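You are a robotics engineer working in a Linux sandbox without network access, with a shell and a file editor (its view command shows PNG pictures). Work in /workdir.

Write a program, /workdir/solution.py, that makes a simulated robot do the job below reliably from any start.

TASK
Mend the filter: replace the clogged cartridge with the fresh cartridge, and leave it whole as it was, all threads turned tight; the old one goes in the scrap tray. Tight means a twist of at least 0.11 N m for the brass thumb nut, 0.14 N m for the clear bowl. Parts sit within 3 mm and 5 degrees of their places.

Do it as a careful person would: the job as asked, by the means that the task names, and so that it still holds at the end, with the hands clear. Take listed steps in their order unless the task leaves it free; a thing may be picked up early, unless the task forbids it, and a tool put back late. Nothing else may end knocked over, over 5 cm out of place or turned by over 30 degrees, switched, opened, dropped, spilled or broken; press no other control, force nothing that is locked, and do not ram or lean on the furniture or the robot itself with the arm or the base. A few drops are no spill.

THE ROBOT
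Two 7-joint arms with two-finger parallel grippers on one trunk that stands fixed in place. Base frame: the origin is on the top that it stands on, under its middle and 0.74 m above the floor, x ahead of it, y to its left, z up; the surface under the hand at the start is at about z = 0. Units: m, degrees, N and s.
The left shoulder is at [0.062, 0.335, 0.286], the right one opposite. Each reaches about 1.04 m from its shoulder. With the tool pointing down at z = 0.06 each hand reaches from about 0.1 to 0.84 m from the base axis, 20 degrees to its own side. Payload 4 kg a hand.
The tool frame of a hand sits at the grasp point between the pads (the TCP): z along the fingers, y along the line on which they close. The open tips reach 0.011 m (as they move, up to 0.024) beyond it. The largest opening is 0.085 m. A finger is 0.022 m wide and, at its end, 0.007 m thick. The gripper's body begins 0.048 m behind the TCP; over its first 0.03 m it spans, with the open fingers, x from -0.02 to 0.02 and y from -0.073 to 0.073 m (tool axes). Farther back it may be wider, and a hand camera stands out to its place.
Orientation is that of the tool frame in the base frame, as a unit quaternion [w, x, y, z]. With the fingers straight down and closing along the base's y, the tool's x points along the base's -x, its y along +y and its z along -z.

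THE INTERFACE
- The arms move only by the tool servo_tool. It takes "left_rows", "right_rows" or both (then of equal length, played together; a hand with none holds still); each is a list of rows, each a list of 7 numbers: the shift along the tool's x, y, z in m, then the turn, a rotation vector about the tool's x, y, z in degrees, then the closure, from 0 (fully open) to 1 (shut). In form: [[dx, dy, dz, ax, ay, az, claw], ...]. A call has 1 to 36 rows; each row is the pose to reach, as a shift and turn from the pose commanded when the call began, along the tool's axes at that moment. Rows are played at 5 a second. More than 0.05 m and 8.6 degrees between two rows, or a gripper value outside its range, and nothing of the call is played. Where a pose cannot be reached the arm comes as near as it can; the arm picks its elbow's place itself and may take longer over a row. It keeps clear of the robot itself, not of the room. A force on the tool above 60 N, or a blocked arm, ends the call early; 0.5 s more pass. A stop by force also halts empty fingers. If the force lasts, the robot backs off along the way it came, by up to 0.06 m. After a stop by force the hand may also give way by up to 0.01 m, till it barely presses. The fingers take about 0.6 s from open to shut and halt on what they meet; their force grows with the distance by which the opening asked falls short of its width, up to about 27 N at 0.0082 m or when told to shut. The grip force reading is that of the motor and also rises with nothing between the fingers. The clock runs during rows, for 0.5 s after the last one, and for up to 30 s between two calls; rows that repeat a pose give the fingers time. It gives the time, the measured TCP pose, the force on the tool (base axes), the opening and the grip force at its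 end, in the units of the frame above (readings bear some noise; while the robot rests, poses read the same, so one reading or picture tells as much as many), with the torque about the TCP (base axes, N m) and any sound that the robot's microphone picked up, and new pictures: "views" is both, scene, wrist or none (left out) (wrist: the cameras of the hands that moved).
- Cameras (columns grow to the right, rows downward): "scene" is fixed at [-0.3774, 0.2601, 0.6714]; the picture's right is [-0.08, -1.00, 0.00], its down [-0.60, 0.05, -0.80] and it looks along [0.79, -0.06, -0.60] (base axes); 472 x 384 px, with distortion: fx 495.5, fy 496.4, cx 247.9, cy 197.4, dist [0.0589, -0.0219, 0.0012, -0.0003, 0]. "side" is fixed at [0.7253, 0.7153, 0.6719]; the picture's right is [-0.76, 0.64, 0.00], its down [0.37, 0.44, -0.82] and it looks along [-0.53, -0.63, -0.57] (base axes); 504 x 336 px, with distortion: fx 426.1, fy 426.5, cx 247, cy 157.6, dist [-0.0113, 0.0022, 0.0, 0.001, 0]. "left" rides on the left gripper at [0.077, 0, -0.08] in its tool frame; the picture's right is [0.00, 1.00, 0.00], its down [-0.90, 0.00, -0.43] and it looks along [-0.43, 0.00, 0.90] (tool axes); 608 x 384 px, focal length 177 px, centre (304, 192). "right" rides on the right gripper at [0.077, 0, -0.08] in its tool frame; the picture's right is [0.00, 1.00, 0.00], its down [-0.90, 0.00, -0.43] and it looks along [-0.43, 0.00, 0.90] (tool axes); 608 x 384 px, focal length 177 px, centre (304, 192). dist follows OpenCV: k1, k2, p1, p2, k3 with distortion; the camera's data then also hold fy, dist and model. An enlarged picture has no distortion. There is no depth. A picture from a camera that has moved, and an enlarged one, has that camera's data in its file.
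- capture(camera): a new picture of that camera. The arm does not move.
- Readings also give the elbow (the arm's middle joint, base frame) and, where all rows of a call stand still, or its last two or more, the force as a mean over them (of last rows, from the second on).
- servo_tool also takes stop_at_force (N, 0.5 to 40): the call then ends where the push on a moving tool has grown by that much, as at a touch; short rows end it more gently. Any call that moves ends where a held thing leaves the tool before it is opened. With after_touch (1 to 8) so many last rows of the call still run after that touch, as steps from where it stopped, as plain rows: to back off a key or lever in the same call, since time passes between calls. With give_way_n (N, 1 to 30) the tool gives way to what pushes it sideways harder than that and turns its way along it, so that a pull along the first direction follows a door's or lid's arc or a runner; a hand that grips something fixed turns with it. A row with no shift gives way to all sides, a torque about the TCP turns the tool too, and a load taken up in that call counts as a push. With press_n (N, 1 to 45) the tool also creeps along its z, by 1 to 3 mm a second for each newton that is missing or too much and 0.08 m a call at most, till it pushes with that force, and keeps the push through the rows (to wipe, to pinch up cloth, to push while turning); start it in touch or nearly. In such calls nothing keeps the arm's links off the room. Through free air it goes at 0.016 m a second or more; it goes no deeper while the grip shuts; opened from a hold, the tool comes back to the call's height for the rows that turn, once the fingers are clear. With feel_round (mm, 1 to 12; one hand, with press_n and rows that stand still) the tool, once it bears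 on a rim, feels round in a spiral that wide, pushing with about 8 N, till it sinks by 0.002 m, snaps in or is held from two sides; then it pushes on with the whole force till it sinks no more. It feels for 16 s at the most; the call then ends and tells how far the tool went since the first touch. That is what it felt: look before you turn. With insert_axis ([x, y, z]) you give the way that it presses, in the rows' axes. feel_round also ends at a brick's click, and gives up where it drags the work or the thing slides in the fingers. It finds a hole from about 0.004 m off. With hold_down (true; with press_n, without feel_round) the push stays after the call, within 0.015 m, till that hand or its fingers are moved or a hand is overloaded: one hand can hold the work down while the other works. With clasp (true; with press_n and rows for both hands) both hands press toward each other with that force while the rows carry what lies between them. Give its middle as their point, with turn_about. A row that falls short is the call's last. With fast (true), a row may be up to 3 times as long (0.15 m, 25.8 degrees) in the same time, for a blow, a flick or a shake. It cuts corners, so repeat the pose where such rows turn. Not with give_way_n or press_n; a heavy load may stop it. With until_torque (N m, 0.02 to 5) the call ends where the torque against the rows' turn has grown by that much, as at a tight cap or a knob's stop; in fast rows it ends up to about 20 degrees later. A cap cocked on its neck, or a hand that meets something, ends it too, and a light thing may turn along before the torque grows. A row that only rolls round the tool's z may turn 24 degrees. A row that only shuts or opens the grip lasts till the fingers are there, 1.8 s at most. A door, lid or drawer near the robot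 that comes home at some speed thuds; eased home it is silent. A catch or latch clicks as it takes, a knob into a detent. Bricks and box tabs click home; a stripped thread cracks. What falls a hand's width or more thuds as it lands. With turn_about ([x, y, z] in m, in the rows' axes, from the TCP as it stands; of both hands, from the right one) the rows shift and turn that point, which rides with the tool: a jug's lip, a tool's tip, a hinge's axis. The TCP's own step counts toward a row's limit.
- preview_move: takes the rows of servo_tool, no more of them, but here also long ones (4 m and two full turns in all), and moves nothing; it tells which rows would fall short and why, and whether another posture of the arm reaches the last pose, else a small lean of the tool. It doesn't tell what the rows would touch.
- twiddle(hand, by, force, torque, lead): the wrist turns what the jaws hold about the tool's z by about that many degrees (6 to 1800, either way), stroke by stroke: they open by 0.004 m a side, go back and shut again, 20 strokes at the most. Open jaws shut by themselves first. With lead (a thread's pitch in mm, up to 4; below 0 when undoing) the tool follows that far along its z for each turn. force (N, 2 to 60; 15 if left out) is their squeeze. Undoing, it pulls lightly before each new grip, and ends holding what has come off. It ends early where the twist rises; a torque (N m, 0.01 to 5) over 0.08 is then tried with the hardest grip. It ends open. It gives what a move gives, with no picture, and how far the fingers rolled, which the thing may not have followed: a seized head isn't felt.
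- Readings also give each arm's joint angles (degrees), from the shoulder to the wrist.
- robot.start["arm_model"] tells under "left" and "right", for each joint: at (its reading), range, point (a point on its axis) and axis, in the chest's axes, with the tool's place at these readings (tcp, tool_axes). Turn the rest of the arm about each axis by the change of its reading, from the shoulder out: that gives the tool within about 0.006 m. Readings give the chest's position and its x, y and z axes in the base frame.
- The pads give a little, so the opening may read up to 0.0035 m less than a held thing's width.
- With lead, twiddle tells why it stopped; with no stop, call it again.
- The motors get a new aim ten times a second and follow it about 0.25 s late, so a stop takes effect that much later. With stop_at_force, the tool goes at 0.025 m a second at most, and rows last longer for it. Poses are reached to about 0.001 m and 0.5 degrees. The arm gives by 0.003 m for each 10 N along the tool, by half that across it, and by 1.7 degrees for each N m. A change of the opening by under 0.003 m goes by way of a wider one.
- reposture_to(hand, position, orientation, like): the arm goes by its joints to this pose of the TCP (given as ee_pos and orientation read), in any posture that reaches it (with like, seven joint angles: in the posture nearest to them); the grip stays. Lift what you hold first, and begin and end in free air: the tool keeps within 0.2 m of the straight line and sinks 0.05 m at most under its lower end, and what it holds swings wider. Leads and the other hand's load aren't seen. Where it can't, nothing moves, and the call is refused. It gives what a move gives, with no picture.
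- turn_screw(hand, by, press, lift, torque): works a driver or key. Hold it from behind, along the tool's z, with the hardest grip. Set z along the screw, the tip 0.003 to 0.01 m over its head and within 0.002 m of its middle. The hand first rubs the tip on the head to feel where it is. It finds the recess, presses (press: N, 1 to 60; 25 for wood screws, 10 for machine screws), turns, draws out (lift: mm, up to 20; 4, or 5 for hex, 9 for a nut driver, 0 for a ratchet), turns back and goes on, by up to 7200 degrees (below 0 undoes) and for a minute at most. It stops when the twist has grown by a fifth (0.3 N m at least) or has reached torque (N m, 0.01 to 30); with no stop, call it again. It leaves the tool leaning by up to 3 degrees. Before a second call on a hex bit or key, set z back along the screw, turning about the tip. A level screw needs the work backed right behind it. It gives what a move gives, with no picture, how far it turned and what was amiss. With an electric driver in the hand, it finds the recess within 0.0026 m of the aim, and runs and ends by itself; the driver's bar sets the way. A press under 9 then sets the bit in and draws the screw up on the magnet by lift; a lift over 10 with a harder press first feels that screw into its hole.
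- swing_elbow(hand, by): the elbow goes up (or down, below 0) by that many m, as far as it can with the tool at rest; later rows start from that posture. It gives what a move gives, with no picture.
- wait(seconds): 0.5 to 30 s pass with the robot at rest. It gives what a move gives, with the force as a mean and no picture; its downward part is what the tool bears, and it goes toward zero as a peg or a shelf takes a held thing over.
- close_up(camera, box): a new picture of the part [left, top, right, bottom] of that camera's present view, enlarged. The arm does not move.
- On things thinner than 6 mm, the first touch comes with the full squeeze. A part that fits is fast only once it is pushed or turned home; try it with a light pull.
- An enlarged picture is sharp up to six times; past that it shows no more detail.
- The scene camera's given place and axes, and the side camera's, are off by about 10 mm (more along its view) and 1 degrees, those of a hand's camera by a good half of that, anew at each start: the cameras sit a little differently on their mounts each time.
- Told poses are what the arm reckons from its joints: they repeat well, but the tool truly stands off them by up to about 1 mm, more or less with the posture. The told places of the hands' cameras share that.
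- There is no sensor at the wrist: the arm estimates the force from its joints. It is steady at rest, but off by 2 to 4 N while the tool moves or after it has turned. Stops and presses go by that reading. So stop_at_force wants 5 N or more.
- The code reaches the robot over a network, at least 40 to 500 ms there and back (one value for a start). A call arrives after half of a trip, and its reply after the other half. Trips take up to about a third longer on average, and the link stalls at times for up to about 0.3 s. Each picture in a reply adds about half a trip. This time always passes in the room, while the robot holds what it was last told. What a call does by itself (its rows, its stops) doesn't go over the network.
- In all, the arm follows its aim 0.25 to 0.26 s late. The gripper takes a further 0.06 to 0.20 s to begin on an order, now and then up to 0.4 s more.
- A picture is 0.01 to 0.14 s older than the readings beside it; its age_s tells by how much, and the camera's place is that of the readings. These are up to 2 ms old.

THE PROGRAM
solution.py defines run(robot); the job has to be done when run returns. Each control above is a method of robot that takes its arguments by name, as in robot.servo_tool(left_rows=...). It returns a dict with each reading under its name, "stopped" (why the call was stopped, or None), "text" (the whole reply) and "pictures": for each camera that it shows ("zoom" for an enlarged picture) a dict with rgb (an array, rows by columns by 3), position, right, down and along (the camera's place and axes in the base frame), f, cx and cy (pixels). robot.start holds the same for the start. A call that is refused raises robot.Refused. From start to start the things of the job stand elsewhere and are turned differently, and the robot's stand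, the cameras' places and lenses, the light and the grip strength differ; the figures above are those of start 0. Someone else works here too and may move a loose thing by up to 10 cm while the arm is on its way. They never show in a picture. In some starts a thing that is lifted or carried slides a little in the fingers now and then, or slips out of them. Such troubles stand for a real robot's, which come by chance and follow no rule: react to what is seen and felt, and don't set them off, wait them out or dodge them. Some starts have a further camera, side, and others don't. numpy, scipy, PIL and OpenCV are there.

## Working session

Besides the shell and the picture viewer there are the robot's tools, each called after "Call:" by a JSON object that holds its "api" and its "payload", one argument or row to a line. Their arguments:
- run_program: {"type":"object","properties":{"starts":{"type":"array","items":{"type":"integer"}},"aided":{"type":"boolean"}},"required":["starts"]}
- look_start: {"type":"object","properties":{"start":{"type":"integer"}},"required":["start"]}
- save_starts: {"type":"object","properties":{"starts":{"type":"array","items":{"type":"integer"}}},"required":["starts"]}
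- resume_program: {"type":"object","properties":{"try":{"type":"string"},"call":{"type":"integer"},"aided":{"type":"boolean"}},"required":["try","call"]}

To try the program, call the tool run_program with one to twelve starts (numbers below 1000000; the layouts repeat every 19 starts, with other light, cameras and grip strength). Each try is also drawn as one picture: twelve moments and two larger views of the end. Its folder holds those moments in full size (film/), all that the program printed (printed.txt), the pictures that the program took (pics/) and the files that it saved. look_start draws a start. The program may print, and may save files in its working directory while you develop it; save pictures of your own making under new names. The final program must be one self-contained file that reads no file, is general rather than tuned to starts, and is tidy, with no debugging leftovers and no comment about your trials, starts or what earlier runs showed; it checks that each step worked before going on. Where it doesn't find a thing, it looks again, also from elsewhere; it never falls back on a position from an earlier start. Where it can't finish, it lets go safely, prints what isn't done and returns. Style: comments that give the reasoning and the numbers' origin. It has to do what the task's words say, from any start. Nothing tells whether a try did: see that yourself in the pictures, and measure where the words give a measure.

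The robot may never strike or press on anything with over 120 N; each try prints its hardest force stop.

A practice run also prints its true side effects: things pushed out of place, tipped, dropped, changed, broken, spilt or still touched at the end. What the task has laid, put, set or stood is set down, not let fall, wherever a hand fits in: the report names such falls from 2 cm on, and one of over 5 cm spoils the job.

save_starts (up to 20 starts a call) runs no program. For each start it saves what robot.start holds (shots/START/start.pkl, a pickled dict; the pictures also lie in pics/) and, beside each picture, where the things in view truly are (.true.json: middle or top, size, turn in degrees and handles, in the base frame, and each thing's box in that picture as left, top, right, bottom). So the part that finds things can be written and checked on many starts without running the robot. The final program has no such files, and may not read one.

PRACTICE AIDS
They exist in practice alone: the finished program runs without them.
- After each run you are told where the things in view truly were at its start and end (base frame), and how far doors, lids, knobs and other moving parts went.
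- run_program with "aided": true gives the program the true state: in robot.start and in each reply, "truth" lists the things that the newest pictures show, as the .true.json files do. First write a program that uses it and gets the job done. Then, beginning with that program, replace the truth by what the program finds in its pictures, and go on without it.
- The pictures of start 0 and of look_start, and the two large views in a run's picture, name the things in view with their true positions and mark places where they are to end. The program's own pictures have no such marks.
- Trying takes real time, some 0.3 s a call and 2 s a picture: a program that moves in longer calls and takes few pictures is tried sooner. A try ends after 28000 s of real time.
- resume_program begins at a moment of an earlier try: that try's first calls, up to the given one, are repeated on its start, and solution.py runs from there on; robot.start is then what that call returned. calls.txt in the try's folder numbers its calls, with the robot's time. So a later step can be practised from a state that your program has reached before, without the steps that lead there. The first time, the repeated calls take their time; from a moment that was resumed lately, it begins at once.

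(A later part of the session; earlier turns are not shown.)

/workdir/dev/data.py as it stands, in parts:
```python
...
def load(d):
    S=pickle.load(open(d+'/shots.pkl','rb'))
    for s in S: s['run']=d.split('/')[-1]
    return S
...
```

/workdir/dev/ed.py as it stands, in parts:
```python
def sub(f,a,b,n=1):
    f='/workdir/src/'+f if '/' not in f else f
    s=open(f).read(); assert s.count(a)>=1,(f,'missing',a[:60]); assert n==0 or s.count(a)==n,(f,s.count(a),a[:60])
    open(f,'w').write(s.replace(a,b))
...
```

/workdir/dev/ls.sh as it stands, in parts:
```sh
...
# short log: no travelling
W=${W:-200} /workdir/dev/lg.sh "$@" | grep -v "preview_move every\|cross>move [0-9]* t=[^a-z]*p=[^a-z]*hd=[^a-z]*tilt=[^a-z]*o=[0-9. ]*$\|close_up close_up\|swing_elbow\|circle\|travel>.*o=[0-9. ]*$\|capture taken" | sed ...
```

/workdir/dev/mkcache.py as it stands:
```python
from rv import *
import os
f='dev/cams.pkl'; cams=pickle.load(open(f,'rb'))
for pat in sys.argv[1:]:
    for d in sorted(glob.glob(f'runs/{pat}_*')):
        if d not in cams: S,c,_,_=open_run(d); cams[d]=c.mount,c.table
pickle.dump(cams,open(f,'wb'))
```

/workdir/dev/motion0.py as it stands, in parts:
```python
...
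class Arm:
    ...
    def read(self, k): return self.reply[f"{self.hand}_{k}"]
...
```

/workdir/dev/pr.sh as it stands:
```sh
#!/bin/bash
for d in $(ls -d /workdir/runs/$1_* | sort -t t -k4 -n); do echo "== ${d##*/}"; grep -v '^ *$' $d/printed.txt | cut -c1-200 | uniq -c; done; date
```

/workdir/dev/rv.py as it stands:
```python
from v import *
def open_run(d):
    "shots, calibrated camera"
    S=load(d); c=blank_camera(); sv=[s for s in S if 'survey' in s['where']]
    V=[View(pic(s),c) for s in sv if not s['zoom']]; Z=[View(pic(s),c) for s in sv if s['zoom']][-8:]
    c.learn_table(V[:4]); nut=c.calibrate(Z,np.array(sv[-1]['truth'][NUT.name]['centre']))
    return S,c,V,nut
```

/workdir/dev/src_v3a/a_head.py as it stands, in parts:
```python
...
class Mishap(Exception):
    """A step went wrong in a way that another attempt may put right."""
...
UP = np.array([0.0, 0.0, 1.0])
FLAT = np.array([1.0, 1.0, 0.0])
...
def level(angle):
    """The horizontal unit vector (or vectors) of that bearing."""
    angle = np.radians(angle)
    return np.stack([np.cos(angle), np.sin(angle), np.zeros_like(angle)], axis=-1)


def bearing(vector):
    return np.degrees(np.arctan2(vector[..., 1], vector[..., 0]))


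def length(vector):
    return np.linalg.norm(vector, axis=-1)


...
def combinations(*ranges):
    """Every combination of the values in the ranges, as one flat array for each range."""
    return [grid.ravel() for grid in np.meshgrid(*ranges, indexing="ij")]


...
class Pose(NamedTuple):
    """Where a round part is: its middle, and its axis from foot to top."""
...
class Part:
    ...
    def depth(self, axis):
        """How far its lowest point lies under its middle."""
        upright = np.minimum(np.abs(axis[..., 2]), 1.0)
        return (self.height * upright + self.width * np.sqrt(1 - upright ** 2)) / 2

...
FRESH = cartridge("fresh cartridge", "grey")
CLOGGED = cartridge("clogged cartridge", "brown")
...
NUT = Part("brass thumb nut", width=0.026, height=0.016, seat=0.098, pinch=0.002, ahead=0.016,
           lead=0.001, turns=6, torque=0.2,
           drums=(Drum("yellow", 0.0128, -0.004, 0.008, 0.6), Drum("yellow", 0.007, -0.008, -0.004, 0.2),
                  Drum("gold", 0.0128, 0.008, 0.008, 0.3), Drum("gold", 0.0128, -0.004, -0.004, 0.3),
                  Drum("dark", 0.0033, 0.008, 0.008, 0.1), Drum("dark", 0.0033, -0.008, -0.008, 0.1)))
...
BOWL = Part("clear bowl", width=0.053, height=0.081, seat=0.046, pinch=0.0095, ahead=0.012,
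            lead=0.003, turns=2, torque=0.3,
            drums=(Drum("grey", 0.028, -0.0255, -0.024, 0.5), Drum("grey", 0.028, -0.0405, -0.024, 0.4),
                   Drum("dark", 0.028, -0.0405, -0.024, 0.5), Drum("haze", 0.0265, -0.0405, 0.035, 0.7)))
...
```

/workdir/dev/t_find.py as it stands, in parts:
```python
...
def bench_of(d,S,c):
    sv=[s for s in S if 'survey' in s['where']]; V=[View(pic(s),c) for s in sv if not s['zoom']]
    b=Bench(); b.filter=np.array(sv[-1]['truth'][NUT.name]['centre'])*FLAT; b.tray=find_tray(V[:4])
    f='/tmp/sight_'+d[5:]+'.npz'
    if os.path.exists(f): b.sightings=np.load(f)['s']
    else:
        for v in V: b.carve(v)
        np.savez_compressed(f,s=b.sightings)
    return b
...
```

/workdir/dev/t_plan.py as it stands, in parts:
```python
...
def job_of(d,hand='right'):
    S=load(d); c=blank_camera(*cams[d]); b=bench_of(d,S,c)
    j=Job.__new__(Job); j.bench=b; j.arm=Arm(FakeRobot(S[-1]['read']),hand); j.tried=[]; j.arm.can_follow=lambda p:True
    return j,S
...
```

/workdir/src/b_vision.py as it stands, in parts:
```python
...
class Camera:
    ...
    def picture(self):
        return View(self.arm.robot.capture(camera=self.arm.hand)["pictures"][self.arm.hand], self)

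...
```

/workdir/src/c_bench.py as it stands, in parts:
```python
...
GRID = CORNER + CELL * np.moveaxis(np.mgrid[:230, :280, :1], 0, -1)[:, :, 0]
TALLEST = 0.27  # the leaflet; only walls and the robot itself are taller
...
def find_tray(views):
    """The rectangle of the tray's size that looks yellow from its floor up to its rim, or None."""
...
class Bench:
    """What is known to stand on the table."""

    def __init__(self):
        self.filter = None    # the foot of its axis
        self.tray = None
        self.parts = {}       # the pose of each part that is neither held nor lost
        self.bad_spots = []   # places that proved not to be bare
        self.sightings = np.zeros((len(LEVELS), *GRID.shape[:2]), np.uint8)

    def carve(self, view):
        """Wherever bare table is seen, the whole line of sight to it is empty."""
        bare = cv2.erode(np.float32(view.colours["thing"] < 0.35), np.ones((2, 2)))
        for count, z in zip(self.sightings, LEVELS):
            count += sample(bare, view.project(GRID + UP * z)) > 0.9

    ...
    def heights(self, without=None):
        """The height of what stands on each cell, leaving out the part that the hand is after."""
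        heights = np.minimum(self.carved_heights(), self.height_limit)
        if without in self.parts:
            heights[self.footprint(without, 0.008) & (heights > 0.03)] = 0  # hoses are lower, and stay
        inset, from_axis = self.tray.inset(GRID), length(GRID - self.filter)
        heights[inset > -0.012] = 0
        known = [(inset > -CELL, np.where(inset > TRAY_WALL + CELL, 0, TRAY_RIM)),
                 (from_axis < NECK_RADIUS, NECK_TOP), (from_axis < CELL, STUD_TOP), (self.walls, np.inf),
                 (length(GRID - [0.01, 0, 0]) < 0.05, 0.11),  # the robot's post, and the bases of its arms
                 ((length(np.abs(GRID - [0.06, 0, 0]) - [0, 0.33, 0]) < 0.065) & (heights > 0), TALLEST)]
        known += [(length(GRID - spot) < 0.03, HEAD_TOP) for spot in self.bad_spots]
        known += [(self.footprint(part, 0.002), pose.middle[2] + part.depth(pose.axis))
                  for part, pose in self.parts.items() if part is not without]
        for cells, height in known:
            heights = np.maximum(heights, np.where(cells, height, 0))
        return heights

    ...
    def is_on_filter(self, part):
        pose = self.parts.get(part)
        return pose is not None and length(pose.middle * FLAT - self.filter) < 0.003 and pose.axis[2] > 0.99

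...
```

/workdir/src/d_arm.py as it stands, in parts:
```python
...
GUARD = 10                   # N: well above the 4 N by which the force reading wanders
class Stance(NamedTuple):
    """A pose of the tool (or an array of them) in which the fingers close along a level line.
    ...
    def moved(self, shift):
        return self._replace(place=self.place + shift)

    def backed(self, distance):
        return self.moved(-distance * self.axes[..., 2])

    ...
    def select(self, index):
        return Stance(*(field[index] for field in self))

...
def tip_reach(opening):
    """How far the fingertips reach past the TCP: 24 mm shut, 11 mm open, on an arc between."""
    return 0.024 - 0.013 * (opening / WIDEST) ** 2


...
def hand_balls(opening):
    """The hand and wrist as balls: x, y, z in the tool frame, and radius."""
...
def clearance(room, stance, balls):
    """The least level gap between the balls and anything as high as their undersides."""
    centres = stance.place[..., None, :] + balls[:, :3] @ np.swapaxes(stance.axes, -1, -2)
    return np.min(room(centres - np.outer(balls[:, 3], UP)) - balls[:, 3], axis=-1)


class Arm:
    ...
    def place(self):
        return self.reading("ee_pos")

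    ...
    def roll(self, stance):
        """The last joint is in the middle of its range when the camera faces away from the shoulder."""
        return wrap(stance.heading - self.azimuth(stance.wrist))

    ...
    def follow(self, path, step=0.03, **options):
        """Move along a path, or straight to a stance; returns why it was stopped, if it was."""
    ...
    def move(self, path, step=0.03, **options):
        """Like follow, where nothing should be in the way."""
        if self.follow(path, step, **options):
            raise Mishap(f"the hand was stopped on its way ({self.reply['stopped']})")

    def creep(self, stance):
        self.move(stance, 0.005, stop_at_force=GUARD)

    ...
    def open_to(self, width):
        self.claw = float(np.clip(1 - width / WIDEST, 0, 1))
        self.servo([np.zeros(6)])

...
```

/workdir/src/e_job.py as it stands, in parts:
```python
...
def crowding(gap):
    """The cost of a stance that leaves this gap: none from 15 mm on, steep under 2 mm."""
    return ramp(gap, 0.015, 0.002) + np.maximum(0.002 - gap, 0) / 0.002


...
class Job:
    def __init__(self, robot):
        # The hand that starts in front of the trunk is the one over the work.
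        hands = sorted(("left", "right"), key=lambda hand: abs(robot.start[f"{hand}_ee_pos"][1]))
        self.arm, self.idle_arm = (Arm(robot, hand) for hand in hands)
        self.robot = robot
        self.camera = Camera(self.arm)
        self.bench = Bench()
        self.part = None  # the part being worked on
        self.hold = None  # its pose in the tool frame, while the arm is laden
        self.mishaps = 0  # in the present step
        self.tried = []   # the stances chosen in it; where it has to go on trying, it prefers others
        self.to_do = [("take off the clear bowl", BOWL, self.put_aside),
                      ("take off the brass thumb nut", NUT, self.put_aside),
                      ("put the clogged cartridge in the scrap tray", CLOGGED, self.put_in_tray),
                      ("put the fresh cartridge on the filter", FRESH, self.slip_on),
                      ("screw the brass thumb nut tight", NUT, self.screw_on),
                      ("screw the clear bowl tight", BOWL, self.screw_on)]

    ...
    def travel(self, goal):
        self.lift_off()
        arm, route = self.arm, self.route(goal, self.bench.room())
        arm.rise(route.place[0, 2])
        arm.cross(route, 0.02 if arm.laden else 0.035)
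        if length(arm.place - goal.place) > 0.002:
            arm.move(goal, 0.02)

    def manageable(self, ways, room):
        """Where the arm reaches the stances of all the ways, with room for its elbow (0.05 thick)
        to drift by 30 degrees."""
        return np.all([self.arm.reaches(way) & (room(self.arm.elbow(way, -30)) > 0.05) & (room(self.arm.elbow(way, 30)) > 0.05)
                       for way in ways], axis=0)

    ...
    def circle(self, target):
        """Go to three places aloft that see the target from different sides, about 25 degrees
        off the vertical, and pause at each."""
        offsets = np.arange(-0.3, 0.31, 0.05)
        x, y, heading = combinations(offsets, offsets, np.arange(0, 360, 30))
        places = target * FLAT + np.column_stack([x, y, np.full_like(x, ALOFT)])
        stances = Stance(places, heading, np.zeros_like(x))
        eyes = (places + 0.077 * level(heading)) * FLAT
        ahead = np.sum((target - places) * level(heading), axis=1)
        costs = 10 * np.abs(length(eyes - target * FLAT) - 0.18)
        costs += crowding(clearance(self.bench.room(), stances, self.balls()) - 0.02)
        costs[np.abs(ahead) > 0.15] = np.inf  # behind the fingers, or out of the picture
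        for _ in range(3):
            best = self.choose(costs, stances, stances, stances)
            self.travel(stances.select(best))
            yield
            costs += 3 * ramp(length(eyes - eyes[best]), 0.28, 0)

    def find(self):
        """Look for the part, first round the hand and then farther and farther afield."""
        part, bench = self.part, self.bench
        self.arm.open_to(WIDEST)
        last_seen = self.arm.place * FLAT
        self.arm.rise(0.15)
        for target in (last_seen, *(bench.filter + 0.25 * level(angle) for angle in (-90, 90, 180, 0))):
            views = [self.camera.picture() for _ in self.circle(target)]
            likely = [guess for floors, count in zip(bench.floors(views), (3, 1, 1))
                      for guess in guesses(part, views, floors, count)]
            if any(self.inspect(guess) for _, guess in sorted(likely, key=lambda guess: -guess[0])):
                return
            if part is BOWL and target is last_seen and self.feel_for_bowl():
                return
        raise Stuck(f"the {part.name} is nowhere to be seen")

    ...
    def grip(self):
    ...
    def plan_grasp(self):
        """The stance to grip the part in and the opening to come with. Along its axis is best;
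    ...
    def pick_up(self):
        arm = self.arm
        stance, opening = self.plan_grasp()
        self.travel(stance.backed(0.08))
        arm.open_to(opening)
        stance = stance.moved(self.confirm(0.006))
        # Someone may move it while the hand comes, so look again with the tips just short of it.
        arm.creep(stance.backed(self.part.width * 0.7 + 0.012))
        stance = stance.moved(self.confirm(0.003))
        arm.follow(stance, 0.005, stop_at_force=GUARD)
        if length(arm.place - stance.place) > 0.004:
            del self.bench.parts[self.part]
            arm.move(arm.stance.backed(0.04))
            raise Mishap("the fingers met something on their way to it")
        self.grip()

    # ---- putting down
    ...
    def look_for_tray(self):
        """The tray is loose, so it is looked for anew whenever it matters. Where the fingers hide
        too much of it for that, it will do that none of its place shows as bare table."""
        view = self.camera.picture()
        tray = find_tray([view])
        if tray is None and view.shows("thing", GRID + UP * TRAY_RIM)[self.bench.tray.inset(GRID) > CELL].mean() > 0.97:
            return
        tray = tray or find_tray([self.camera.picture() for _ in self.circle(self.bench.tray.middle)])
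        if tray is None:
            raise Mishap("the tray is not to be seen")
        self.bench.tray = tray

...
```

```bash
cd /workdir; dev/pr.sh 019 | grep -v "slipped out\|STRESS steps" | cut -c1-170;  grep -c "leant\|blocked" runs/019_*/log.txt | grep -v ":0"; OMP_NUM_THREADS=1 python3 dev/mkcache.py 019 >/dev/null 2>&1; cat > dev/track.py <<'EOF'
import sys,pickle,numpy as np,glob
d=f'/workdir/runs/{sys.argv[1]}'; S=pickle.load(open(d+'/shots.pkl','rb')); p=None
for s in S:
    t=[v for k,v in s['truth'].items() if sys.argv[2] in k]
    if not t: continue
    c=np.array(t[0]['centre'])
    if p is None or np.linalg.norm(c-p)>0.003: print(s['n'],c,t[0]['tilt'],s['where'][-45:])
    p=c
EOF
for a in "54 nut" "55 nut" "56 nut" "50 nut"; do set -- $a; echo == $a; python3 dev/track.py 019_start$1 $2; done
```

```text
== 019_start38
      1 STRESS drop clear bowl step 0 at [0.223 0.074 0.168]
      1 STRESS drop fresh cartridge step 3 at [0.086 0.112 0.078]
      2 put the fresh cartridge on the filter: the fingers met something on their way to it
      1 STRESS drop clear bowl step 5 at [0.193 0.189 0.116]
      1 The filter is mended: fresh cartridge in, nut and bowl tight, old cartridge in the tray.
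== 019_start40
      1 STRESS drop brass thumb nut step 4 at [0.133 0.133 0.082]
      1 screw the brass thumb nut tight: it has turned in the fingers
      1 STRESS drop clear bowl step 5 at [0.237 0.07  0.163]
      9 screw the clear bowl tight: the arm cannot get there
      1 Stopped: could not screw the clear bowl tight. Not done: screw the clear bowl tight.
== 019_start44
      1 STRESS drop fresh cartridge step 3 at [ 0.23  -0.134  0.123]
      1 STRESS drop brass thumb nut step 4 at [0.09  0.14  0.039]
      1 STRESS drop clear bowl step 5 at [0.198 0.09  0.175]
      1 The filter is mended: fresh cartridge in, nut and bowl tight, old cartridge in the tray.
== 019_start47
      1 STRESS drop clear bowl step 0 at [ 0.146 -0.141  0.11 ]
      1 STRESS drop brass thumb nut step 4 at [ 0.163 -0.031  0.084]
      1 screw the brass thumb nut tight: stress: still between the fingers
      1 STRESS drop clear bowl step 5 at [ 0.332 -0.212  0.13 ]
      1 The filter is mended: fresh cartridge in, nut and bowl tight, old cartridge in the tray.
== 019_start49
      1 STRESS drop clear bowl step 0 at [0.161 0.146 0.109]
      1 STRESS drop brass thumb nut step 1 at [0.24  0.143 0.09 ]
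      1 STRESS drop clear bowl step 5 at [0.196 0.11  0.172]
      9 screw the clear bowl tight: the arm cannot get there
      1 Stopped: could not screw the clear bowl tight. Not done: screw the clear bowl tight.
== 019_start50
      1 STRESS drop brass thumb nut step 1 at [0.17  0.004 0.091]
      1 Stopped: the brass thumb nut is nowhere to be seen. Not done: take off the brass thumb nut; put the clogged cartridge in the scrap tray; put the fresh cartridge o
== 019_start51
      1 STRESS drop brass thumb nut step 1 at [0.229 0.099 0.127]
      1 STRESS drop clogged cartridge step 2 at [0.375 0.221 0.112]
      1 put the fresh cartridge on the filter: it is no longer where it was
      1 STRESS drop fresh cartridge step 3 at [0.171 0.023 0.143]
      1 put the fresh cartridge on the filter: the arm fell short of its aim
      1 put the fresh cartridge on the filter: it did not come to rest on the table
      1 screw the clear bowl tight: it is no longer where it was
      1 The filter is mended: fresh cartridge in, nut and bowl tight, old cartridge in the tray.
== 019_start52
      1 STRESS drop clogged cartridge step 2 at [0.216 0.245 0.093]
      1 STRESS drop fresh cartridge step 3 at [ 0.085 -0.089  0.131]
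      9 put the fresh cartridge on the filter: the arm cannot get there
      1 Stopped: could not put the fresh cartridge on the filter. Not done: put the fresh cartridge on the filter; screw the brass thumb nut tight; screw the clear bowl t
== 019_start53
      1 STRESS drop clogged cartridge step 2 at [0.313 0.329 0.096]
      1 STRESS drop fresh cartridge step 3 at [ 0.226 -0.046  0.092]
      1 STRESS drop clear bowl step 5 at [0.291 0.111 0.175]
      1 The filter is mended: fresh cartridge in, nut and bowl tight, old cartridge in the tray.
== 019_start54
      1 STRESS drop fresh cartridge step 3 at [ 0.369 -0.073  0.13 ]
      1 STRESS drop brass thumb nut step 4 at [0.284 0.056 0.087]
      1 screw the brass thumb nut tight: stress: still between the fingers
      1 screw the brass thumb nut tight: the arm cannot get there
      1 Stopped: the brass thumb nut is nowhere to be seen. Not done: screw the brass thumb nut tight; screw the clear bowl tight.
== 019_start55
      1 STRESS drop clear bowl step 0 at [ 0.211 -0.146  0.169]
      1 STRESS drop clogged cartridge step 2 at [0.222 0.137 0.096]
      5 put the clogged cartridge in the scrap tray: the arm cannot get there
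      1 The clogged cartridge fell into the tray, and lies where the fingers cannot set it down anew.
      1 STRESS drop brass thumb nut step 4 at [ 0.197 -0.079  0.136]
      1 Stopped: the brass thumb nut is nowhere to be seen. Not done: screw the brass thumb nut tight; screw the clear bowl tight.
== 019_start56
      1 STRESS drop clear bowl step 0 at [0.305 0.111 0.114]
      1 STRESS drop fresh cartridge step 3 at [0.274 0.03  0.136]
      1 STRESS drop brass thumb nut step 4 at [0.277 0.108 0.129]
      1 Stopped: the brass thumb nut is nowhere to be seen. Not done: screw the brass thumb nut tight; screw the clear bowl tight.
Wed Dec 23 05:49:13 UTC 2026
runs/019_start55/log.txt:2
== 54 nut
5 [0.305 0.11  0.106] 0 work>persist>attempt>survey>picture
114 [ 0.255 -0.009  0.068] 0 <lambda>>handle>put_aside>check_hold>close_up
119 [ 0.255 -0.009  0.008] 0 pt><lambda>>handle>put_aside>confirm>close_up
228 [ 0.101 -0.512  0.006] 58 >persist>attempt><lambda>>handle>find>picture
== 55 nut
5 [ 0.205 -0.09   0.106] 0 work>persist>attempt>survey>picture
191 [0.135 0.021 0.068] 0 <lambda>>handle>put_aside>check_hold>close_up
196 [0.135 0.02  0.008] 0 pt><lambda>>handle>put_aside>confirm>close_up
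291 [-0.145  0.528  0.007] 12 >persist>attempt><lambda>>handle>find>picture
== 56 nut
5 [0.305 0.11  0.106] 0 work>persist>attempt>survey>picture
226 [0.149 0.066 0.068] 0 <lambda>>handle>put_aside>check_hold>close_up
231 [0.15  0.066 0.008] 0 pt><lambda>>handle>put_aside>confirm>close_up
413 [ 0.014 -0.512  0.004] 89 >persist>attempt><lambda>>handle>find>picture
== 50 nut
4 [0.223 0.074 0.106] 0 work>persist>attempt>survey>picture
119 [-0.057 -0.025  0.013] 90 >persist>attempt><lambda>>handle>find>picture
```

```bash
cd /workdir; cat > dev/slips.py <<'EOF'
import sys,pickle,numpy as np,glob,re
names=['clear bowl','brass thumb nut','clogged cartridge','fresh cartridge']; N=0
for pat in sys.argv[1:]:
  for d in sorted(glob.glob(f'/workdir/runs/{pat}_*')):
    L=open(d+'/log.txt').read().split('\n'); S=None; prev=''; N+=1
    for i,l in enumerate(L):
        if l.startswith('##'):
            if 'slipped out' in l and 'STRESS drop' not in prev:
                name=[n for n in names if n in l][0]; calls=[x for x in L[:i] if ' p=[' in x]; n=int(calls[-1].split()[0])
                S=S or pickle.load(open(d+'/shots.pkl','rb')); t=[s for s in S if s['n']>n][2]['truth'][name]
                P=[re.search(r' p=(\[.*?\])',c)[1] for c in calls[-2:]]
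                print(d[14:],n,name[:7],calls[-1].split()[1].split('handle>')[-1][-40:],P[0],P[1],'->',t['centre'],t['tilt'],re.findall(r'row \d+',calls[-1]))
            prev=l
print(N,'runs')
EOF
python3 dev/slips.py 013 014 015 016 017 019; ls runs | sed 's/_start.*//' | uniq -c | tr '\n' ' '; cat dev/events.py | head -30
```

```text
014_start14 112 brass t put_aside>touch_down [0.0901, 0.1392, 0.0862] [0.0903, 0.1416, 0.0386] -> [0.089, 0.113, 0.008] 0 []
014_start3 177 brass t screw_on>lower_onto_filter>travel>move [0.1493, -0.0705, 0.0254] [0.1882, 0.0126, 0.0985] -> [0.147, 0.054, 0.013] 90 ['row 16']
014_start5 113 brass t put_aside>travel>move [0.3062, 0.1103, 0.1356] [0.3142, 0.059, 0.1331] -> [0.258, 0.022, 0.008] 180 ['row 10']
014_start9 212 brass t put_aside>travel>move [0.0867, -0.2163, 0.0276] [0.1025, -0.1558, 0.0883] -> [0.034, -0.207, 0.008] 180 ['row 7']
014_start9 247 brass t put_aside>travel>move [0.2503, -0.0699, 0.1469] [0.3048, 0.0097, 0.092] -> [0.279, -0.031, 0.008] 180 ['row 8']
016_start17 112 brass t _aside>dropping_travel>travel>cross>move [0.2044, -0.0903, 0.1506] [0.1674, -0.0378, 0.1198] -> [0.154, -0.043, 0.011] 167 []
016_start17 231 clogged n_tray>dropping_travel>travel>cross>move [0.173, 0.0302, 0.0997] [0.2082, 0.093, 0.0975] -> [0.221, 0.032, 0.017] 90 []
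016_start17 315 clogged n_tray>dropping_travel>travel>cross>move [0.1809, 0.028, 0.0943] [0.1886, 0.0137, 0.1038] -> [0.094, 0.057, 0.017] 90 ['row 3']
016_start17 516 brass t filter>dropping_travel>travel>cross>move [0.404, 0.1841, 0.0916] [0.3889, 0.1269, 0.1715] -> [0.387, 0.126, 0.008] 0 []
016_start3 115 brass t _aside>dropping_travel>travel>cross>move [0.1715, -0.0236, 0.1014] [0.1501, -0.0692, 0.0915] -> [0.178, -0.112, 0.013] 90 []
016_start5 107 clear b t_aside>dropping_travel>travel>rise>move [0.0568, 0.1587, 0.0556] [0.0568, 0.1585, 0.1205] -> [0.031, 0.124, 0.027] 91 ['row 4']
016_start9 346 brass t filter>dropping_travel>travel>cross>move [0.0898, -0.1294, 0.0919] [0.1538, -0.1122, 0.1235] -> [0.104, -0.126, 0.008] 0 ['row 4']
016_start9 484 clear b filter>dropping_travel>travel>cross>move [0.1955, -0.2643, 0.127] [0.1967, -0.2608, 0.129] -> [0.268, -0.272, 0.027] 91 ['row 2']
016_start9 552 clear b _aside>dropping_travel>travel>cross>move [0.081, -0.1377, 0.1024] [0.1391, -0.1497, 0.1779] -> [0.131, -0.075, 0.041] 0 ['row 6']
017_start19 422 clear b side>plan_spot>choose>lift_off>rise>move [0.2938, 0.322, 0.0371] [0.2937, 0.3213, 0.1019] -> [0.281, 0.331, 0.027] 91 ['row 4']
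019_start40 111 brass t put_aside>dropping_travel>rise>move [0.2032, 0.1093, 0.136] [0.2034, 0.1094, 0.1508] -> [0.205, 0.11, 0.112] 0 ['row 1']
019_start49 282 fresh c _filter>dropping_travel>travel>rise>move [0.1347, -0.07, 0.0506] [0.1342, -0.0698, 0.1153] -> [0.134, -0.069, 0.026] 0 []
019_start53 112 brass t _aside>dropping_travel>travel>cross>move [0.3049, 0.1088, 0.1513] [0.3037, 0.11, 0.151] -> [0.305, 0.11, 0.112] 0 ['row 2']
019_start53 348 fresh c filter>dropping_travel>travel>cross>move [0.3391, -0.0419, 0.1153] [0.3278, 0.0445, 0.1296] -> [0.379, -0.032, 0.017] 90 ['row 5']
62 runs
      1 002       1 003       1 004       1 005       1 006       1 007       1 008       1 009       1 010       2 011      10 012       2 013      12 014      12 015      12 016      12 017       1 018      12 019 import sys,pickle,numpy as np
for d in sys.argv[1:]:
    print(d); S=pickle.load(open(d+'/shots.pkl','rb')); prev={}
    for s in S:
        tcp=np.array(s['read'][s['hand']+'_ee_pos']); gf=s['read'][s['hand']+'_finger_force']
        for n,t in s['truth'].items():
            c=np.array(t['centre']); held=np.linalg.norm(c-tcp)<.05 and gf>8
            if n in prev and not held and np.linalg.norm(c-prev[n][0])>.004:
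                print('  ',prev[n][1],'->',s['n'],s['tag'] or s['where'][-50:],n,prev[n][0],'(held)' if prev[n][2] else '','->',c,'tilt',t['tilt'],'tcp',tcp.round(3))
            prev[n]=(c,s['n'],held)
```

```bash
cd /workdir; for r in 40 49 52 55; do echo == $r; grep -m1 -B45 "cannot get there" runs/019_start$r/log.txt | grep "preview" | sed 's/.*(row [0-9]*: //' | cut -c1-60 | sort | uniq -c | sort -rn | head -5; grep -m1 -B60 "cannot get there" runs/019_start$r/log.txt | grep "FIT locate" | sort -k5 -r | head -1; done; grep "leant\|blocked" runs/019_start55/log.txt | cut -c1-420; cat > /tmp/t.py <<'EOF'
import cv2,numpy as np
cv2.imwrite('/workdir/pics/m.png',np.vstack([cv2.imread(f'/workdir/runs/019_start{r}/film.png')[600:] for r in (40,49,52,50)]))
EOF
python3 /tmp/t.py
```

```text
== 40
      1 402 work>persist>attempt><lambda>>handle>find><genexpr>>insp
      1 397 work>persist>attempt><lambda>>handle>find><genexpr>>insp
      1 393 work>persist>attempt><lambda>>handle>find><genexpr>>insp
      1 388 work>persist>attempt><lambda>>handle>find>circle>choose>
      1 384 work>persist>attempt><lambda>>handle>find>circle>choose>
   FIT locate clear bowl 0.55 at [ 0.3931 -0.1489  0.0271] ax [-0.54  0.84 -0.03] moved [ 3.1 -3.9  0.6] ERR [-0.9  0.1  0.1] tilt 91
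== 49
      1 the arm would meet the robot's body; short by 0.033 m and 0.
      1 the arm would meet the other arm; short by 0.01 m and 3.0 de
      1 the arm would meet the other arm; short by 0.009 m and 2.0 d
      1 the arm would meet the other arm; short by 0.007 m and 2.0 d
      1 the arm would meet the other arm; short by 0.005 m and 1.0 d
   FIT locate clear bowl 0.38 at [0.1428 0.3048 0.0268] ax [-0.07 -1.    0.02] moved [ 9.  -0.2 -9.7] ERR [-0.2 -1.2 -0.2] tilt 91
== 52
      2 the arm would meet the robot's body; short by 0.011 m and 7.
      2 the arm would meet the robot's body; short by 0.01 m and 7.0
      2 the arm would meet the robot's body; short by 0.007 m and 6.
      1 the arm would meet the robot's body; short by 0.016 m and 7.
      1 the arm would meet the robot's body; short by 0.015 m and 6.
   FIT locate fresh cartridge 0.63 at [ 0.028  -0.0949  0.0158] ax [-0.95  0.31 -0.  ] moved [-2.   0.3 -1.2] ERR [ 1.  -0.9 -1.2] tilt 90
== 55
      1 243 work>persist>attempt><lambda>>handle>find><genexpr>>insp
      1 237 work>persist>attempt><lambda>>handle>find><genexpr>>insp
      1 232 work>persist>attempt><lambda>>handle>find><genexpr>>insp
      1 224 work>persist>attempt><lambda>>handle>find>circle>choose>
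      1 219 work>persist>attempt><lambda>>handle>find>circle>choose>
   FIT locate clogged cartridge 0.46 at [0.2348 0.2021 0.0184] ax [-0.57  0.82 -0.01] moved [-5.4 -8.1 -2.6] ERR [ 0.8  0.1 -2.6] tilt 90
111 work>persist>attempt><lambda>>handle>put_aside>plan_spot>choose>lift_off>rise>move 15  t=174.1 p=[0.15, -0.3, 0.3189] hd=-150 tilt=39.1 F=[1.3, 2.2, -1.4] o=0.0532 gf=31.9 q=[59, 42, -12, 56, -31, 79, 88] el=[0.21, 0.09, 0.6] the right upper arm leant on something, up to 15 N
113 work>persist>attempt><lambda>>handle>put_aside>dropping_travel>travel>cross>move 6  t=176.7 p=[0.2543, -0.2859, 0.2998] hd=-130 tilt=31.8 F=[-0.5, 1.7, 1.0] o=0.0532 gf=31.4 q=[57, 39, -4, 61, -29, 71, 78] el=[0.21, 0.11, 0.61] the right upper arm leant on something, up to 5 N
```

View /workdir/pics/m.png

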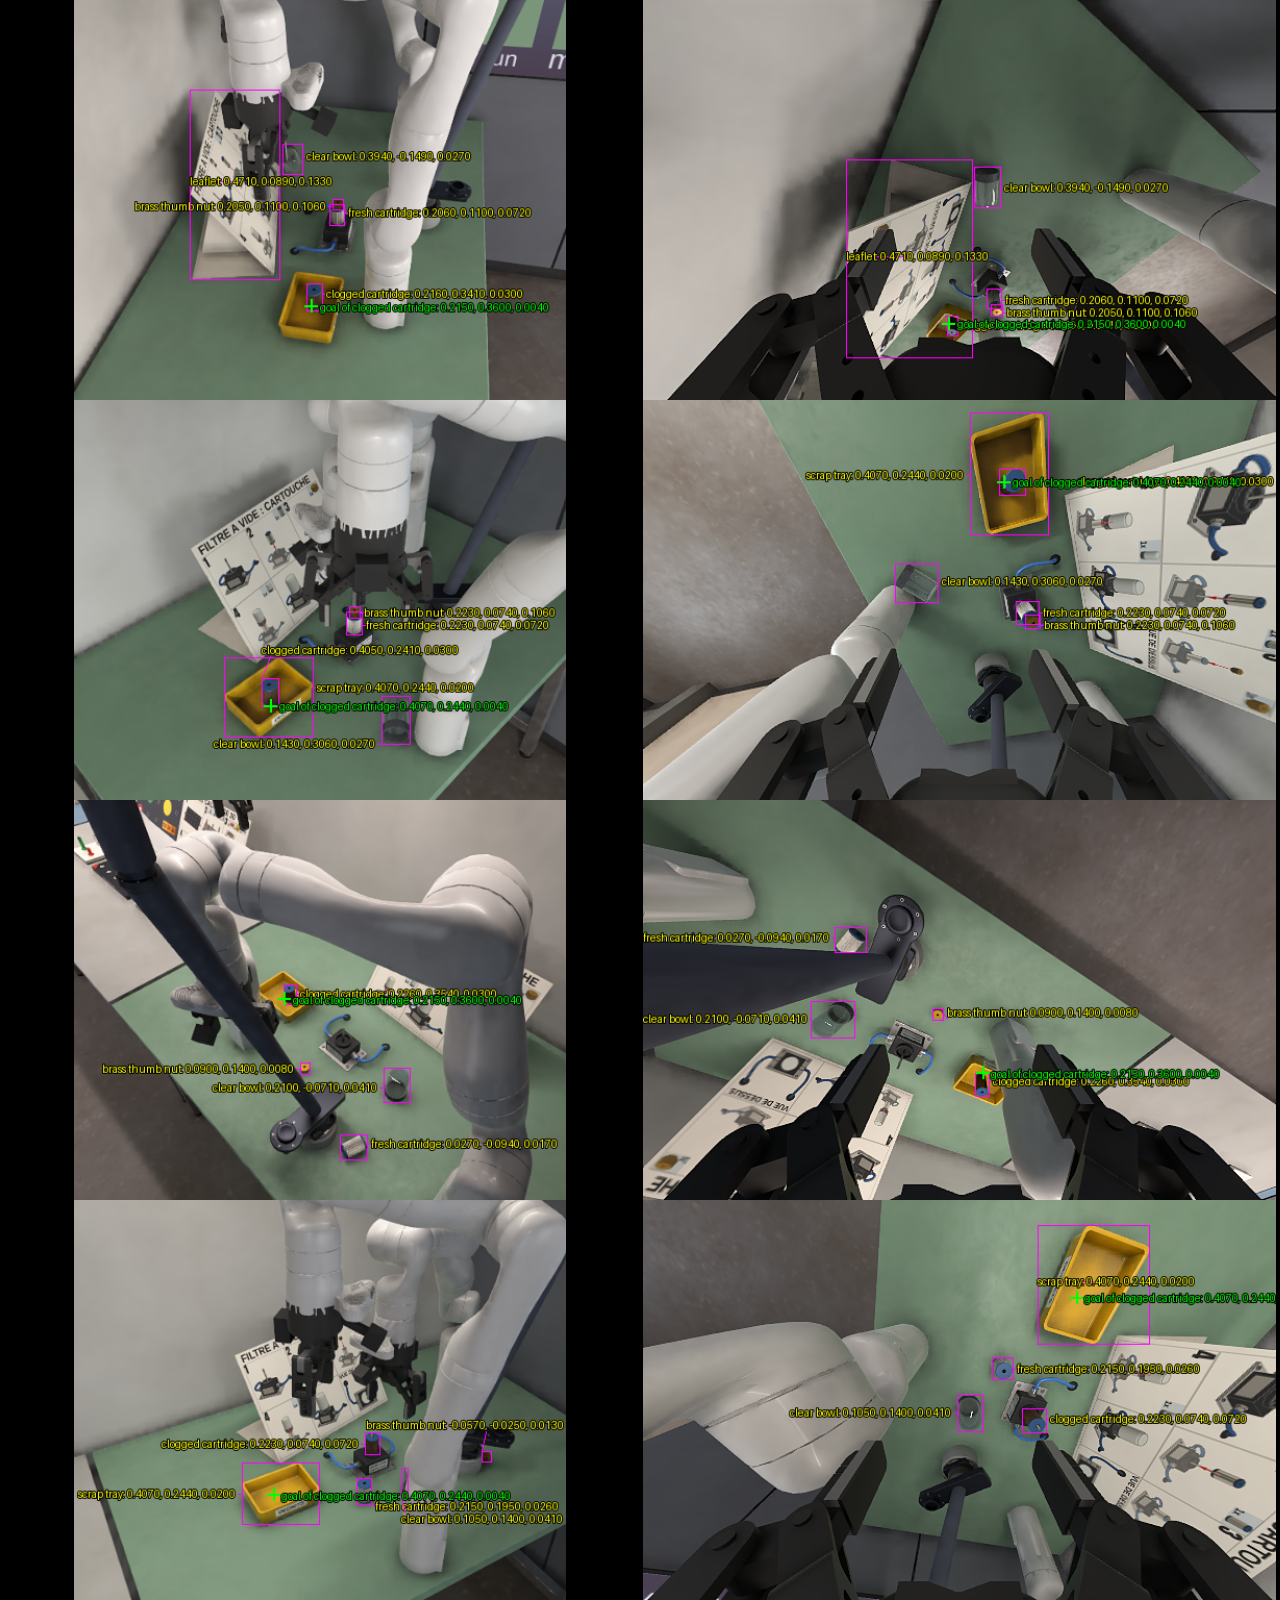

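```bash
cd /workdir; cat > /tmp/e6.py <<'EOF'
import sys; sys.path.insert(0,'/workdir/dev')
from ed import *
sub('e_job.py','''        off the vertical, and pause at each."""''','''        off the vertical, and yield a picture from each. They also add to the map."""''')
sub('e_job.py','''            yield
''','''            view = self.camera.picture()
            self.bench.carve(view)
            yield view
''')
sub('e_job.py','views = [self.camera.picture() for _ in self.circle(target)]','views = list(self.circle(target))')
sub('e_job.py','find_tray([self.camera.picture() for _ in self.circle(self.bench.tray.middle)])','find_tray(list(self.circle(self.bench.tray.middle)))')
sub('e_job.py','''        stance, opening = self.plan_grasp()
''','''        try:
            stance, opening = self.plan_grasp()
        except Mishap:
            self.shove()
            raise
''')
sub('e_job.py','''            del self.bench.parts[self.part]
            arm.move(arm.stance.backed(0.04))
            raise Mishap("the fingers met something on their way to it")
        self.grip()
''','''            arm.move(arm.stance.backed(0.05))
            if self.mishaps >= 2:
                self.shove()
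            self.bench.parts.pop(self.part, None)
            raise Mishap("the fingers met something on their way to it")
        self.grip()

    def plan_shove(self):
        """Where the shut fingertips begin and end a push of 50 mm that takes the part away from
        tall things, and rather toward the filter. They begin 18 mm short of it."""
        part, bench = self.part, self.bench
        middle, axis = bench.parts[part]
        room = bench.room(without=part)
        way, heading, pitch = combinations(np.arange(0, 360, 15), np.arange(0, 360, 15), np.arange(-40, 41, 10))
        way = level(way)
        extent = part.depth(np.outer(way @ axis, UP))
        tips = middle - way * (extent[:, None] + 0.018) - UP * (part.depth(axis) - max(part.width / 3, 0.011))
        starts = Stance(tips, heading, pitch).backed(tip_reach(0) - 0.005)
        ends = starts.moved(0.068 * way)
        gaps = np.min([clearance(room, stances, hand_balls(0))
                       for stances in (starts.backed(0.07), starts, starts.moved(0.034 * way), ends)], axis=0)
        goals = middle + 0.05 * way
        costs = crowding(gaps) + crowding(np.minimum(room(goals), room((goals + middle) / 2)) - part.width / 3)
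        costs += 10 * length(goals - bench.filter) - 40 * np.minimum(room(goals + UP * 0.06), 0.1)
        costs[gaps < -0.005] = np.inf
        best = self.choose(costs, starts, starts.backed(0.07), ends)
        return starts.select(best), ends.select(best)

    def shove(self):
        """Push a part that the fingers cannot get round into the open."""
        if self.bench.is_on_filter(self.part):
            return
        self.arm.open_to(0)
        try:
            start, end = self.plan_shove()
            self.travel(start.backed(0.07))
        finally:
            del self.bench.parts[self.part]
        self.arm.creep(start)
        self.arm.follow(end, 0.003, stop_at_force=GUARD)
        self.arm.move(self.arm.stance.backed(0.07), 0.015)
''')
sub('c_bench.py','''    def __init__(self):
        self.filter = None ''','''    def __init__(self, own_base, other_base):
        self.bases = (own_base, TALLEST), (other_base, np.inf)  # there is no way over the other arm
        self.filter = None ''')
sub('c_bench.py','''                 (length(GRID - [0.01, 0, 0]) < 0.05, 0.11),  # the robot's post, and the bases of its arms
                 ((length(np.abs(GRID - [0.06, 0, 0]) - [0, 0.33, 0]) < 0.065) & (heights > 0), TALLEST)]
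''','''                 (length(GRID - [0.01, 0, 0]) < 0.05, 0.11)]  # the foot of the robot's post
        known += [((length(GRID - base) < 0.065) & (heights > 0), height) for base, height in self.bases]
''')
sub('e_job.py','self.bench = Bench()','self.bench = Bench(self.arm.shoulder * FLAT, self.idle_arm.shoulder * FLAT)')
sub('/workdir/dev/t_find.py','b=Bench();',"sd=1 if sv[-1]['hand']=='left' else -1; b=Bench(np.array([.06,.33*sd,0]),np.array([.06,-.33*sd,0]));")
EOF
python3 /tmp/e6.py; dev/build.sh; cat > dev/t_shove.py <<'EOF'
from t_plan import *
def go(a):
    d,P,m,ax=a; n=int(d.split('start')[1])%19
    j,S=job_of(d,'left' if n in(9,17) else 'right'); j.part=P; out=d[5:]; ax=np.array(ax)/length(np.array(ax)); j.bench.heights()
    def choose(costs,st,en,ex):
        nonlocal out
        room=j.bench.room(); c=np.where(j.manageable([st,en],room),costs+(j.arm.roll(st)/200)**2,np.inf); i=c.argmin()
        out+=f' | {c[i]:.1f} h{st.heading[i]:.0f} p{st.pitch[i]:3.0f} n{np.isfinite(c).sum():<4d} way {bearing(ex.place[i]-st.place[i]):.0f}'
        return i
    j.choose=choose; j.bench.parts[P]=Pose(np.array(m),ax); j.plan_grasp(); j.plan_shove()
    return out
C=[('runs/017_start26',FRESH,[.0316,.2518,.017],[-.15,.99,0]),('runs/019_start40',BOWL,[.393,-.149,.0265],[-.54,.84,0]),('runs/019_start49',BOWL,[.1428,.305,.0265],[-.07,-1,0]),
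('runs/019_start52',FRESH,[.028,-.095,.017],[-.95,.31,0]),('runs/019_start55',CLOGGED,[.2348,.2021,.0184],[-.57,.82,0]),('runs/019_start50',NUT,[-.057,-.025,.013],[-.57,.82,0])]
with Pool(2) as p: print('\n'.join(p.map(go,C)))
EOF
OMP_NUM_THREADS=1 python3 dev/t_shove.py; python3 - <<'EOF'
import pickle,glob
for f in sorted(glob.glob('/workdir/shots/*/start.pkl'))[:19]:
    s=pickle.load(open(f,'rb')); m=s['arm_model']; print(f.split('/')[-2], s['chest position'], [ (m[h]['joints'][0]['point'] if isinstance(m[h],dict) and 'joints' in m[h] else str(m[h])[:100]) for h in ('left','right')])
EOF
```

```text
1497 solution.py
017_start26 | inf h99 p-30 n0    way 0 | 5.2 h300 p-20 n8    way 180
019_start40 | inf h123 p-30 n0    way 0 | 1.1 h255 p  0 n57   way 150
019_start49 | 14.2 h96 p 25 n1    way 0 | 0.0 h345 p-40 n381  way -75
019_start52 | inf h162 p-30 n0    way 0 | 2.2 h315 p  0 n1    way -135
019_start55 | inf h125 p-30 n0    way 0 | 4.6 h330 p  0 n41   way 180
019_start50 | inf h125 p-30 n0    way 0 | inf h0 p-40 n0    way 0
0 [0.0, -0.0, 0.2856] ["{'at': [22.75, 13.58, 54.92, 81.14, -11.09, 90.86, -148.78], 'range': [[-175.0, 175.0], [-126.0, 126", "{'at': [48.06, 20.53, 2.06, 72.22, -0.68, 87.26, 133.87], 'range': [[-175.0, 175.0], [-126.0, 126.0]"]
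1 [-0.0001, -0.0001, 0.2858] ["{'at': [15.49, 13.57, 41.43, 81.1, -8.93, 88.69, -154.65], 'range': [[-175.0, 175.0], [-126.0, 126.0", "{'at': [40.53, 15.47, -2.55, 71.05, 0.72, 93.46, 136.98], 'range': [[-175.0, 175.0], [-126.0, 126.0]"]
10 [-0.0002, 0.0, 0.2859] ["{'at': [-2.86, 10.72, 26.87, 83.23, -4.96, 87.09, -150.32], 'range': [[-175.0, 175.0], [-126.0, 126.", "{'at': [50.2, 24.69, 0.21, 68.03, -0.11, 87.25, 129.98], 'range': [[-175.0, 175.0], [-126.0, 126.0],"]
11 [0.0001, -0.0, 0.2856] ["{'at': [9.44, 15.49, 30.26, 89.43, -8.01, 77.22, -158.34], 'range': [[-175.0, 175.0], [-126.0, 126.0", "{'at': [21.07, 22.58, -18.5, 69.66, 6.99, 88.82, 141.61], 'range': [[-175.0, 175.0], [-126.0, 126.0]"]
12 [0.0001, -0.0001, 0.2856] ["{'at': [-9.27, 15.56, 28.22, 78.91, -7.3, 87.2, -143.05], 'range': [[-175.0, 175.0], [-126.0, 126.0]", "{'at': [49.24, 23.96, 0.32, 75.18, -0.1, 80.78, 130.99], 'range': [[-175.0, 175.0], [-126.0, 126.0],"]
13 [-0.0001, 0.0, 0.2858] ["{'at': [10.93, 6.54, 31.64, 94.7, -3.53, 79.76, -158.83], 'range': [[-175.0, 175.0], [-126.0, 126.0]", "{'at': [39.98, 15.02, -2.7, 70.58, 0.72, 94.39, 137.45], 'range': [[-175.0, 175.0], [-126.0, 126.0],"]
14 [-0.0, -0.0001, 0.2859] ["{'at': [-5.54, 25.58, 38.39, 76.39, -15.65, 83.44, -137.07], 'range': [[-175.0, 175.0], [-126.0, 126", "{'at': [54.64, 27.17, 4.96, 56.75, -2.27, 96.13, 129.53], 'range': [[-175.0, 175.0], [-126.0, 126.0]"]
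15 [-0.0, -0.0, 0.2858] ["{'at': [4.82, 7.46, 36.8, 82.22, -4.4, 91.78, -148.26], 'range': [[-175.0, 175.0], [-126.0, 126.0], ", "{'at': [47.37, 23.76, -1.1, 80.83, 0.44, 75.37, 131.53], 'range': [[-175.0, 175.0], [-126.0, 126.0],"]
16 [0.0001, -0.0, 0.2858] ["{'at': [116.57, -44.32, 71.98, 99.51, 41.91, 95.41, 133.78], 'range': [[-175.0, 175.0], [-126.0, 126", "{'at': [32.86, 15.93, -11.43, 88.12, 3.36, 76.21, 135.32], 'range': [[-175.0, 175.0], [-126.0, 126.0"]
17 [0.0001, 0.0001, 0.2858] ["{'at': [29.03, 13.74, -15.47, 72.14, 3.65, 94.53, 136.24], 'range': [[-175.0, 175.0], [-126.0, 126.0", "{'at': [-43.76, 26.8, -91.01, 88.82, 26.86, 91.38, 133.36], 'range': [[-175.0, 175.0], [-126.0, 126."]
18 [-0.0002, 0.0001, 0.2858] ["{'at': [23.48, 16.11, 52.87, 85.46, -13.02, 84.93, -150.52], 'range': [[-175.0, 175.0], [-126.0, 126", "{'at': [49.98, 21.47, 3.92, 71.07, -1.45, 87.51, 133.75], 'range': [[-175.0, 175.0], [-126.0, 126.0]"]
2 [-0.0001, 0.0001, 0.2858] ["{'at': [-4.74, 2.35, 21.52, 91.92, -0.92, 85.85, -153.69], 'range': [[-175.0, 175.0], [-126.0, 126.0", "{'at': [52.76, 28.31, 0.73, 50.13, -0.29, 101.6, 127.98], 'range': [[-175.0, 175.0], [-126.0, 126.0]"]
3 [-0.0, 0.0001, 0.2859] ["{'at': [-8.95, 12.44, 27.22, 81.2, -5.56, 87.7, -144.11], 'range': [[-175.0, 175.0], [-126.0, 126.0]", "{'at': [36.74, 29.83, -5.88, 56.77, 2.87, 93.61, 138.32], 'range': [[-175.0, 175.0], [-126.0, 126.0]"]
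4 [-0.0001, 0.0001, 0.2858] ["{'at': [105.81, -34.99, 72.19, 95.35, 33.35, 95.55, 146.39], 'range': [[-175.0, 175.0], [-126.0, 126", "{'at': [31.85, 14.5, -11.61, 85.61, 2.91, 80.11, 136.4], 'range': [[-175.0, 175.0], [-126.0, 126.0],"]
5 [0.0, -0.0, 0.286] ["{'at': [5.59, 7.02, 38.47, 87.55, -4.34, 86.92, -147.06], 'range': [[-175.0, 175.0], [-126.0, 126.0]", "{'at': [47.95, 24.25, -0.85, 80.06, 0.39, 75.65, 131.16], 'range': [[-175.0, 175.0], [-126.0, 126.0]"]
6 [0.0001, 0.0001, 0.2858] ["{'at': [4.1, 8.64, 37.34, 98.34, -5.44, 74.84, -145.6], 'range': [[-175.0, 175.0], [-126.0, 126.0], ", "{'at': [47.66, 23.85, -0.73, 80.71, 0.29, 75.41, 131.56], 'range': [[-175.0, 175.0], [-126.0, 126.0]"]
7 [0.0, -0.0, 0.2858] ["{'at': [91.01, -26.07, 57.06, 99.6, 21.71, 94.79, 144.81], 'range': [[-175.0, 175.0], [-126.0, 126.0", "{'at': [45.64, 20.8, 0.26, 85.29, -0.07, 73.86, 134.62], 'range': [[-175.0, 175.0], [-126.0, 126.0],"]
8 [-0.0001, -0.0001, 0.286] ["{'at': [7.27, 11.48, 32.46, 83.9, -6.18, 86.37, -154.94], 'range': [[-175.0, 175.0], [-126.0, 126.0]", "{'at': [48.3, 21.55, 1.32, 71.17, -0.44, 87.3, 132.89], 'range': [[-175.0, 175.0], [-126.0, 126.0], "]
9 [0.0001, 0.0, 0.2857] ["{'at': [27.73, 26.65, -15.95, 59.5, 7.06, 94.75, 138.57], 'range': [[-175.0, 175.0], [-126.0, 126.0]", "{'at': [107.2, -44.34, 67.88, 103.98, 40.55, 94.72, 137.2], 'range': [[-175.0, 175.0], [-126.0, 126."]
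```

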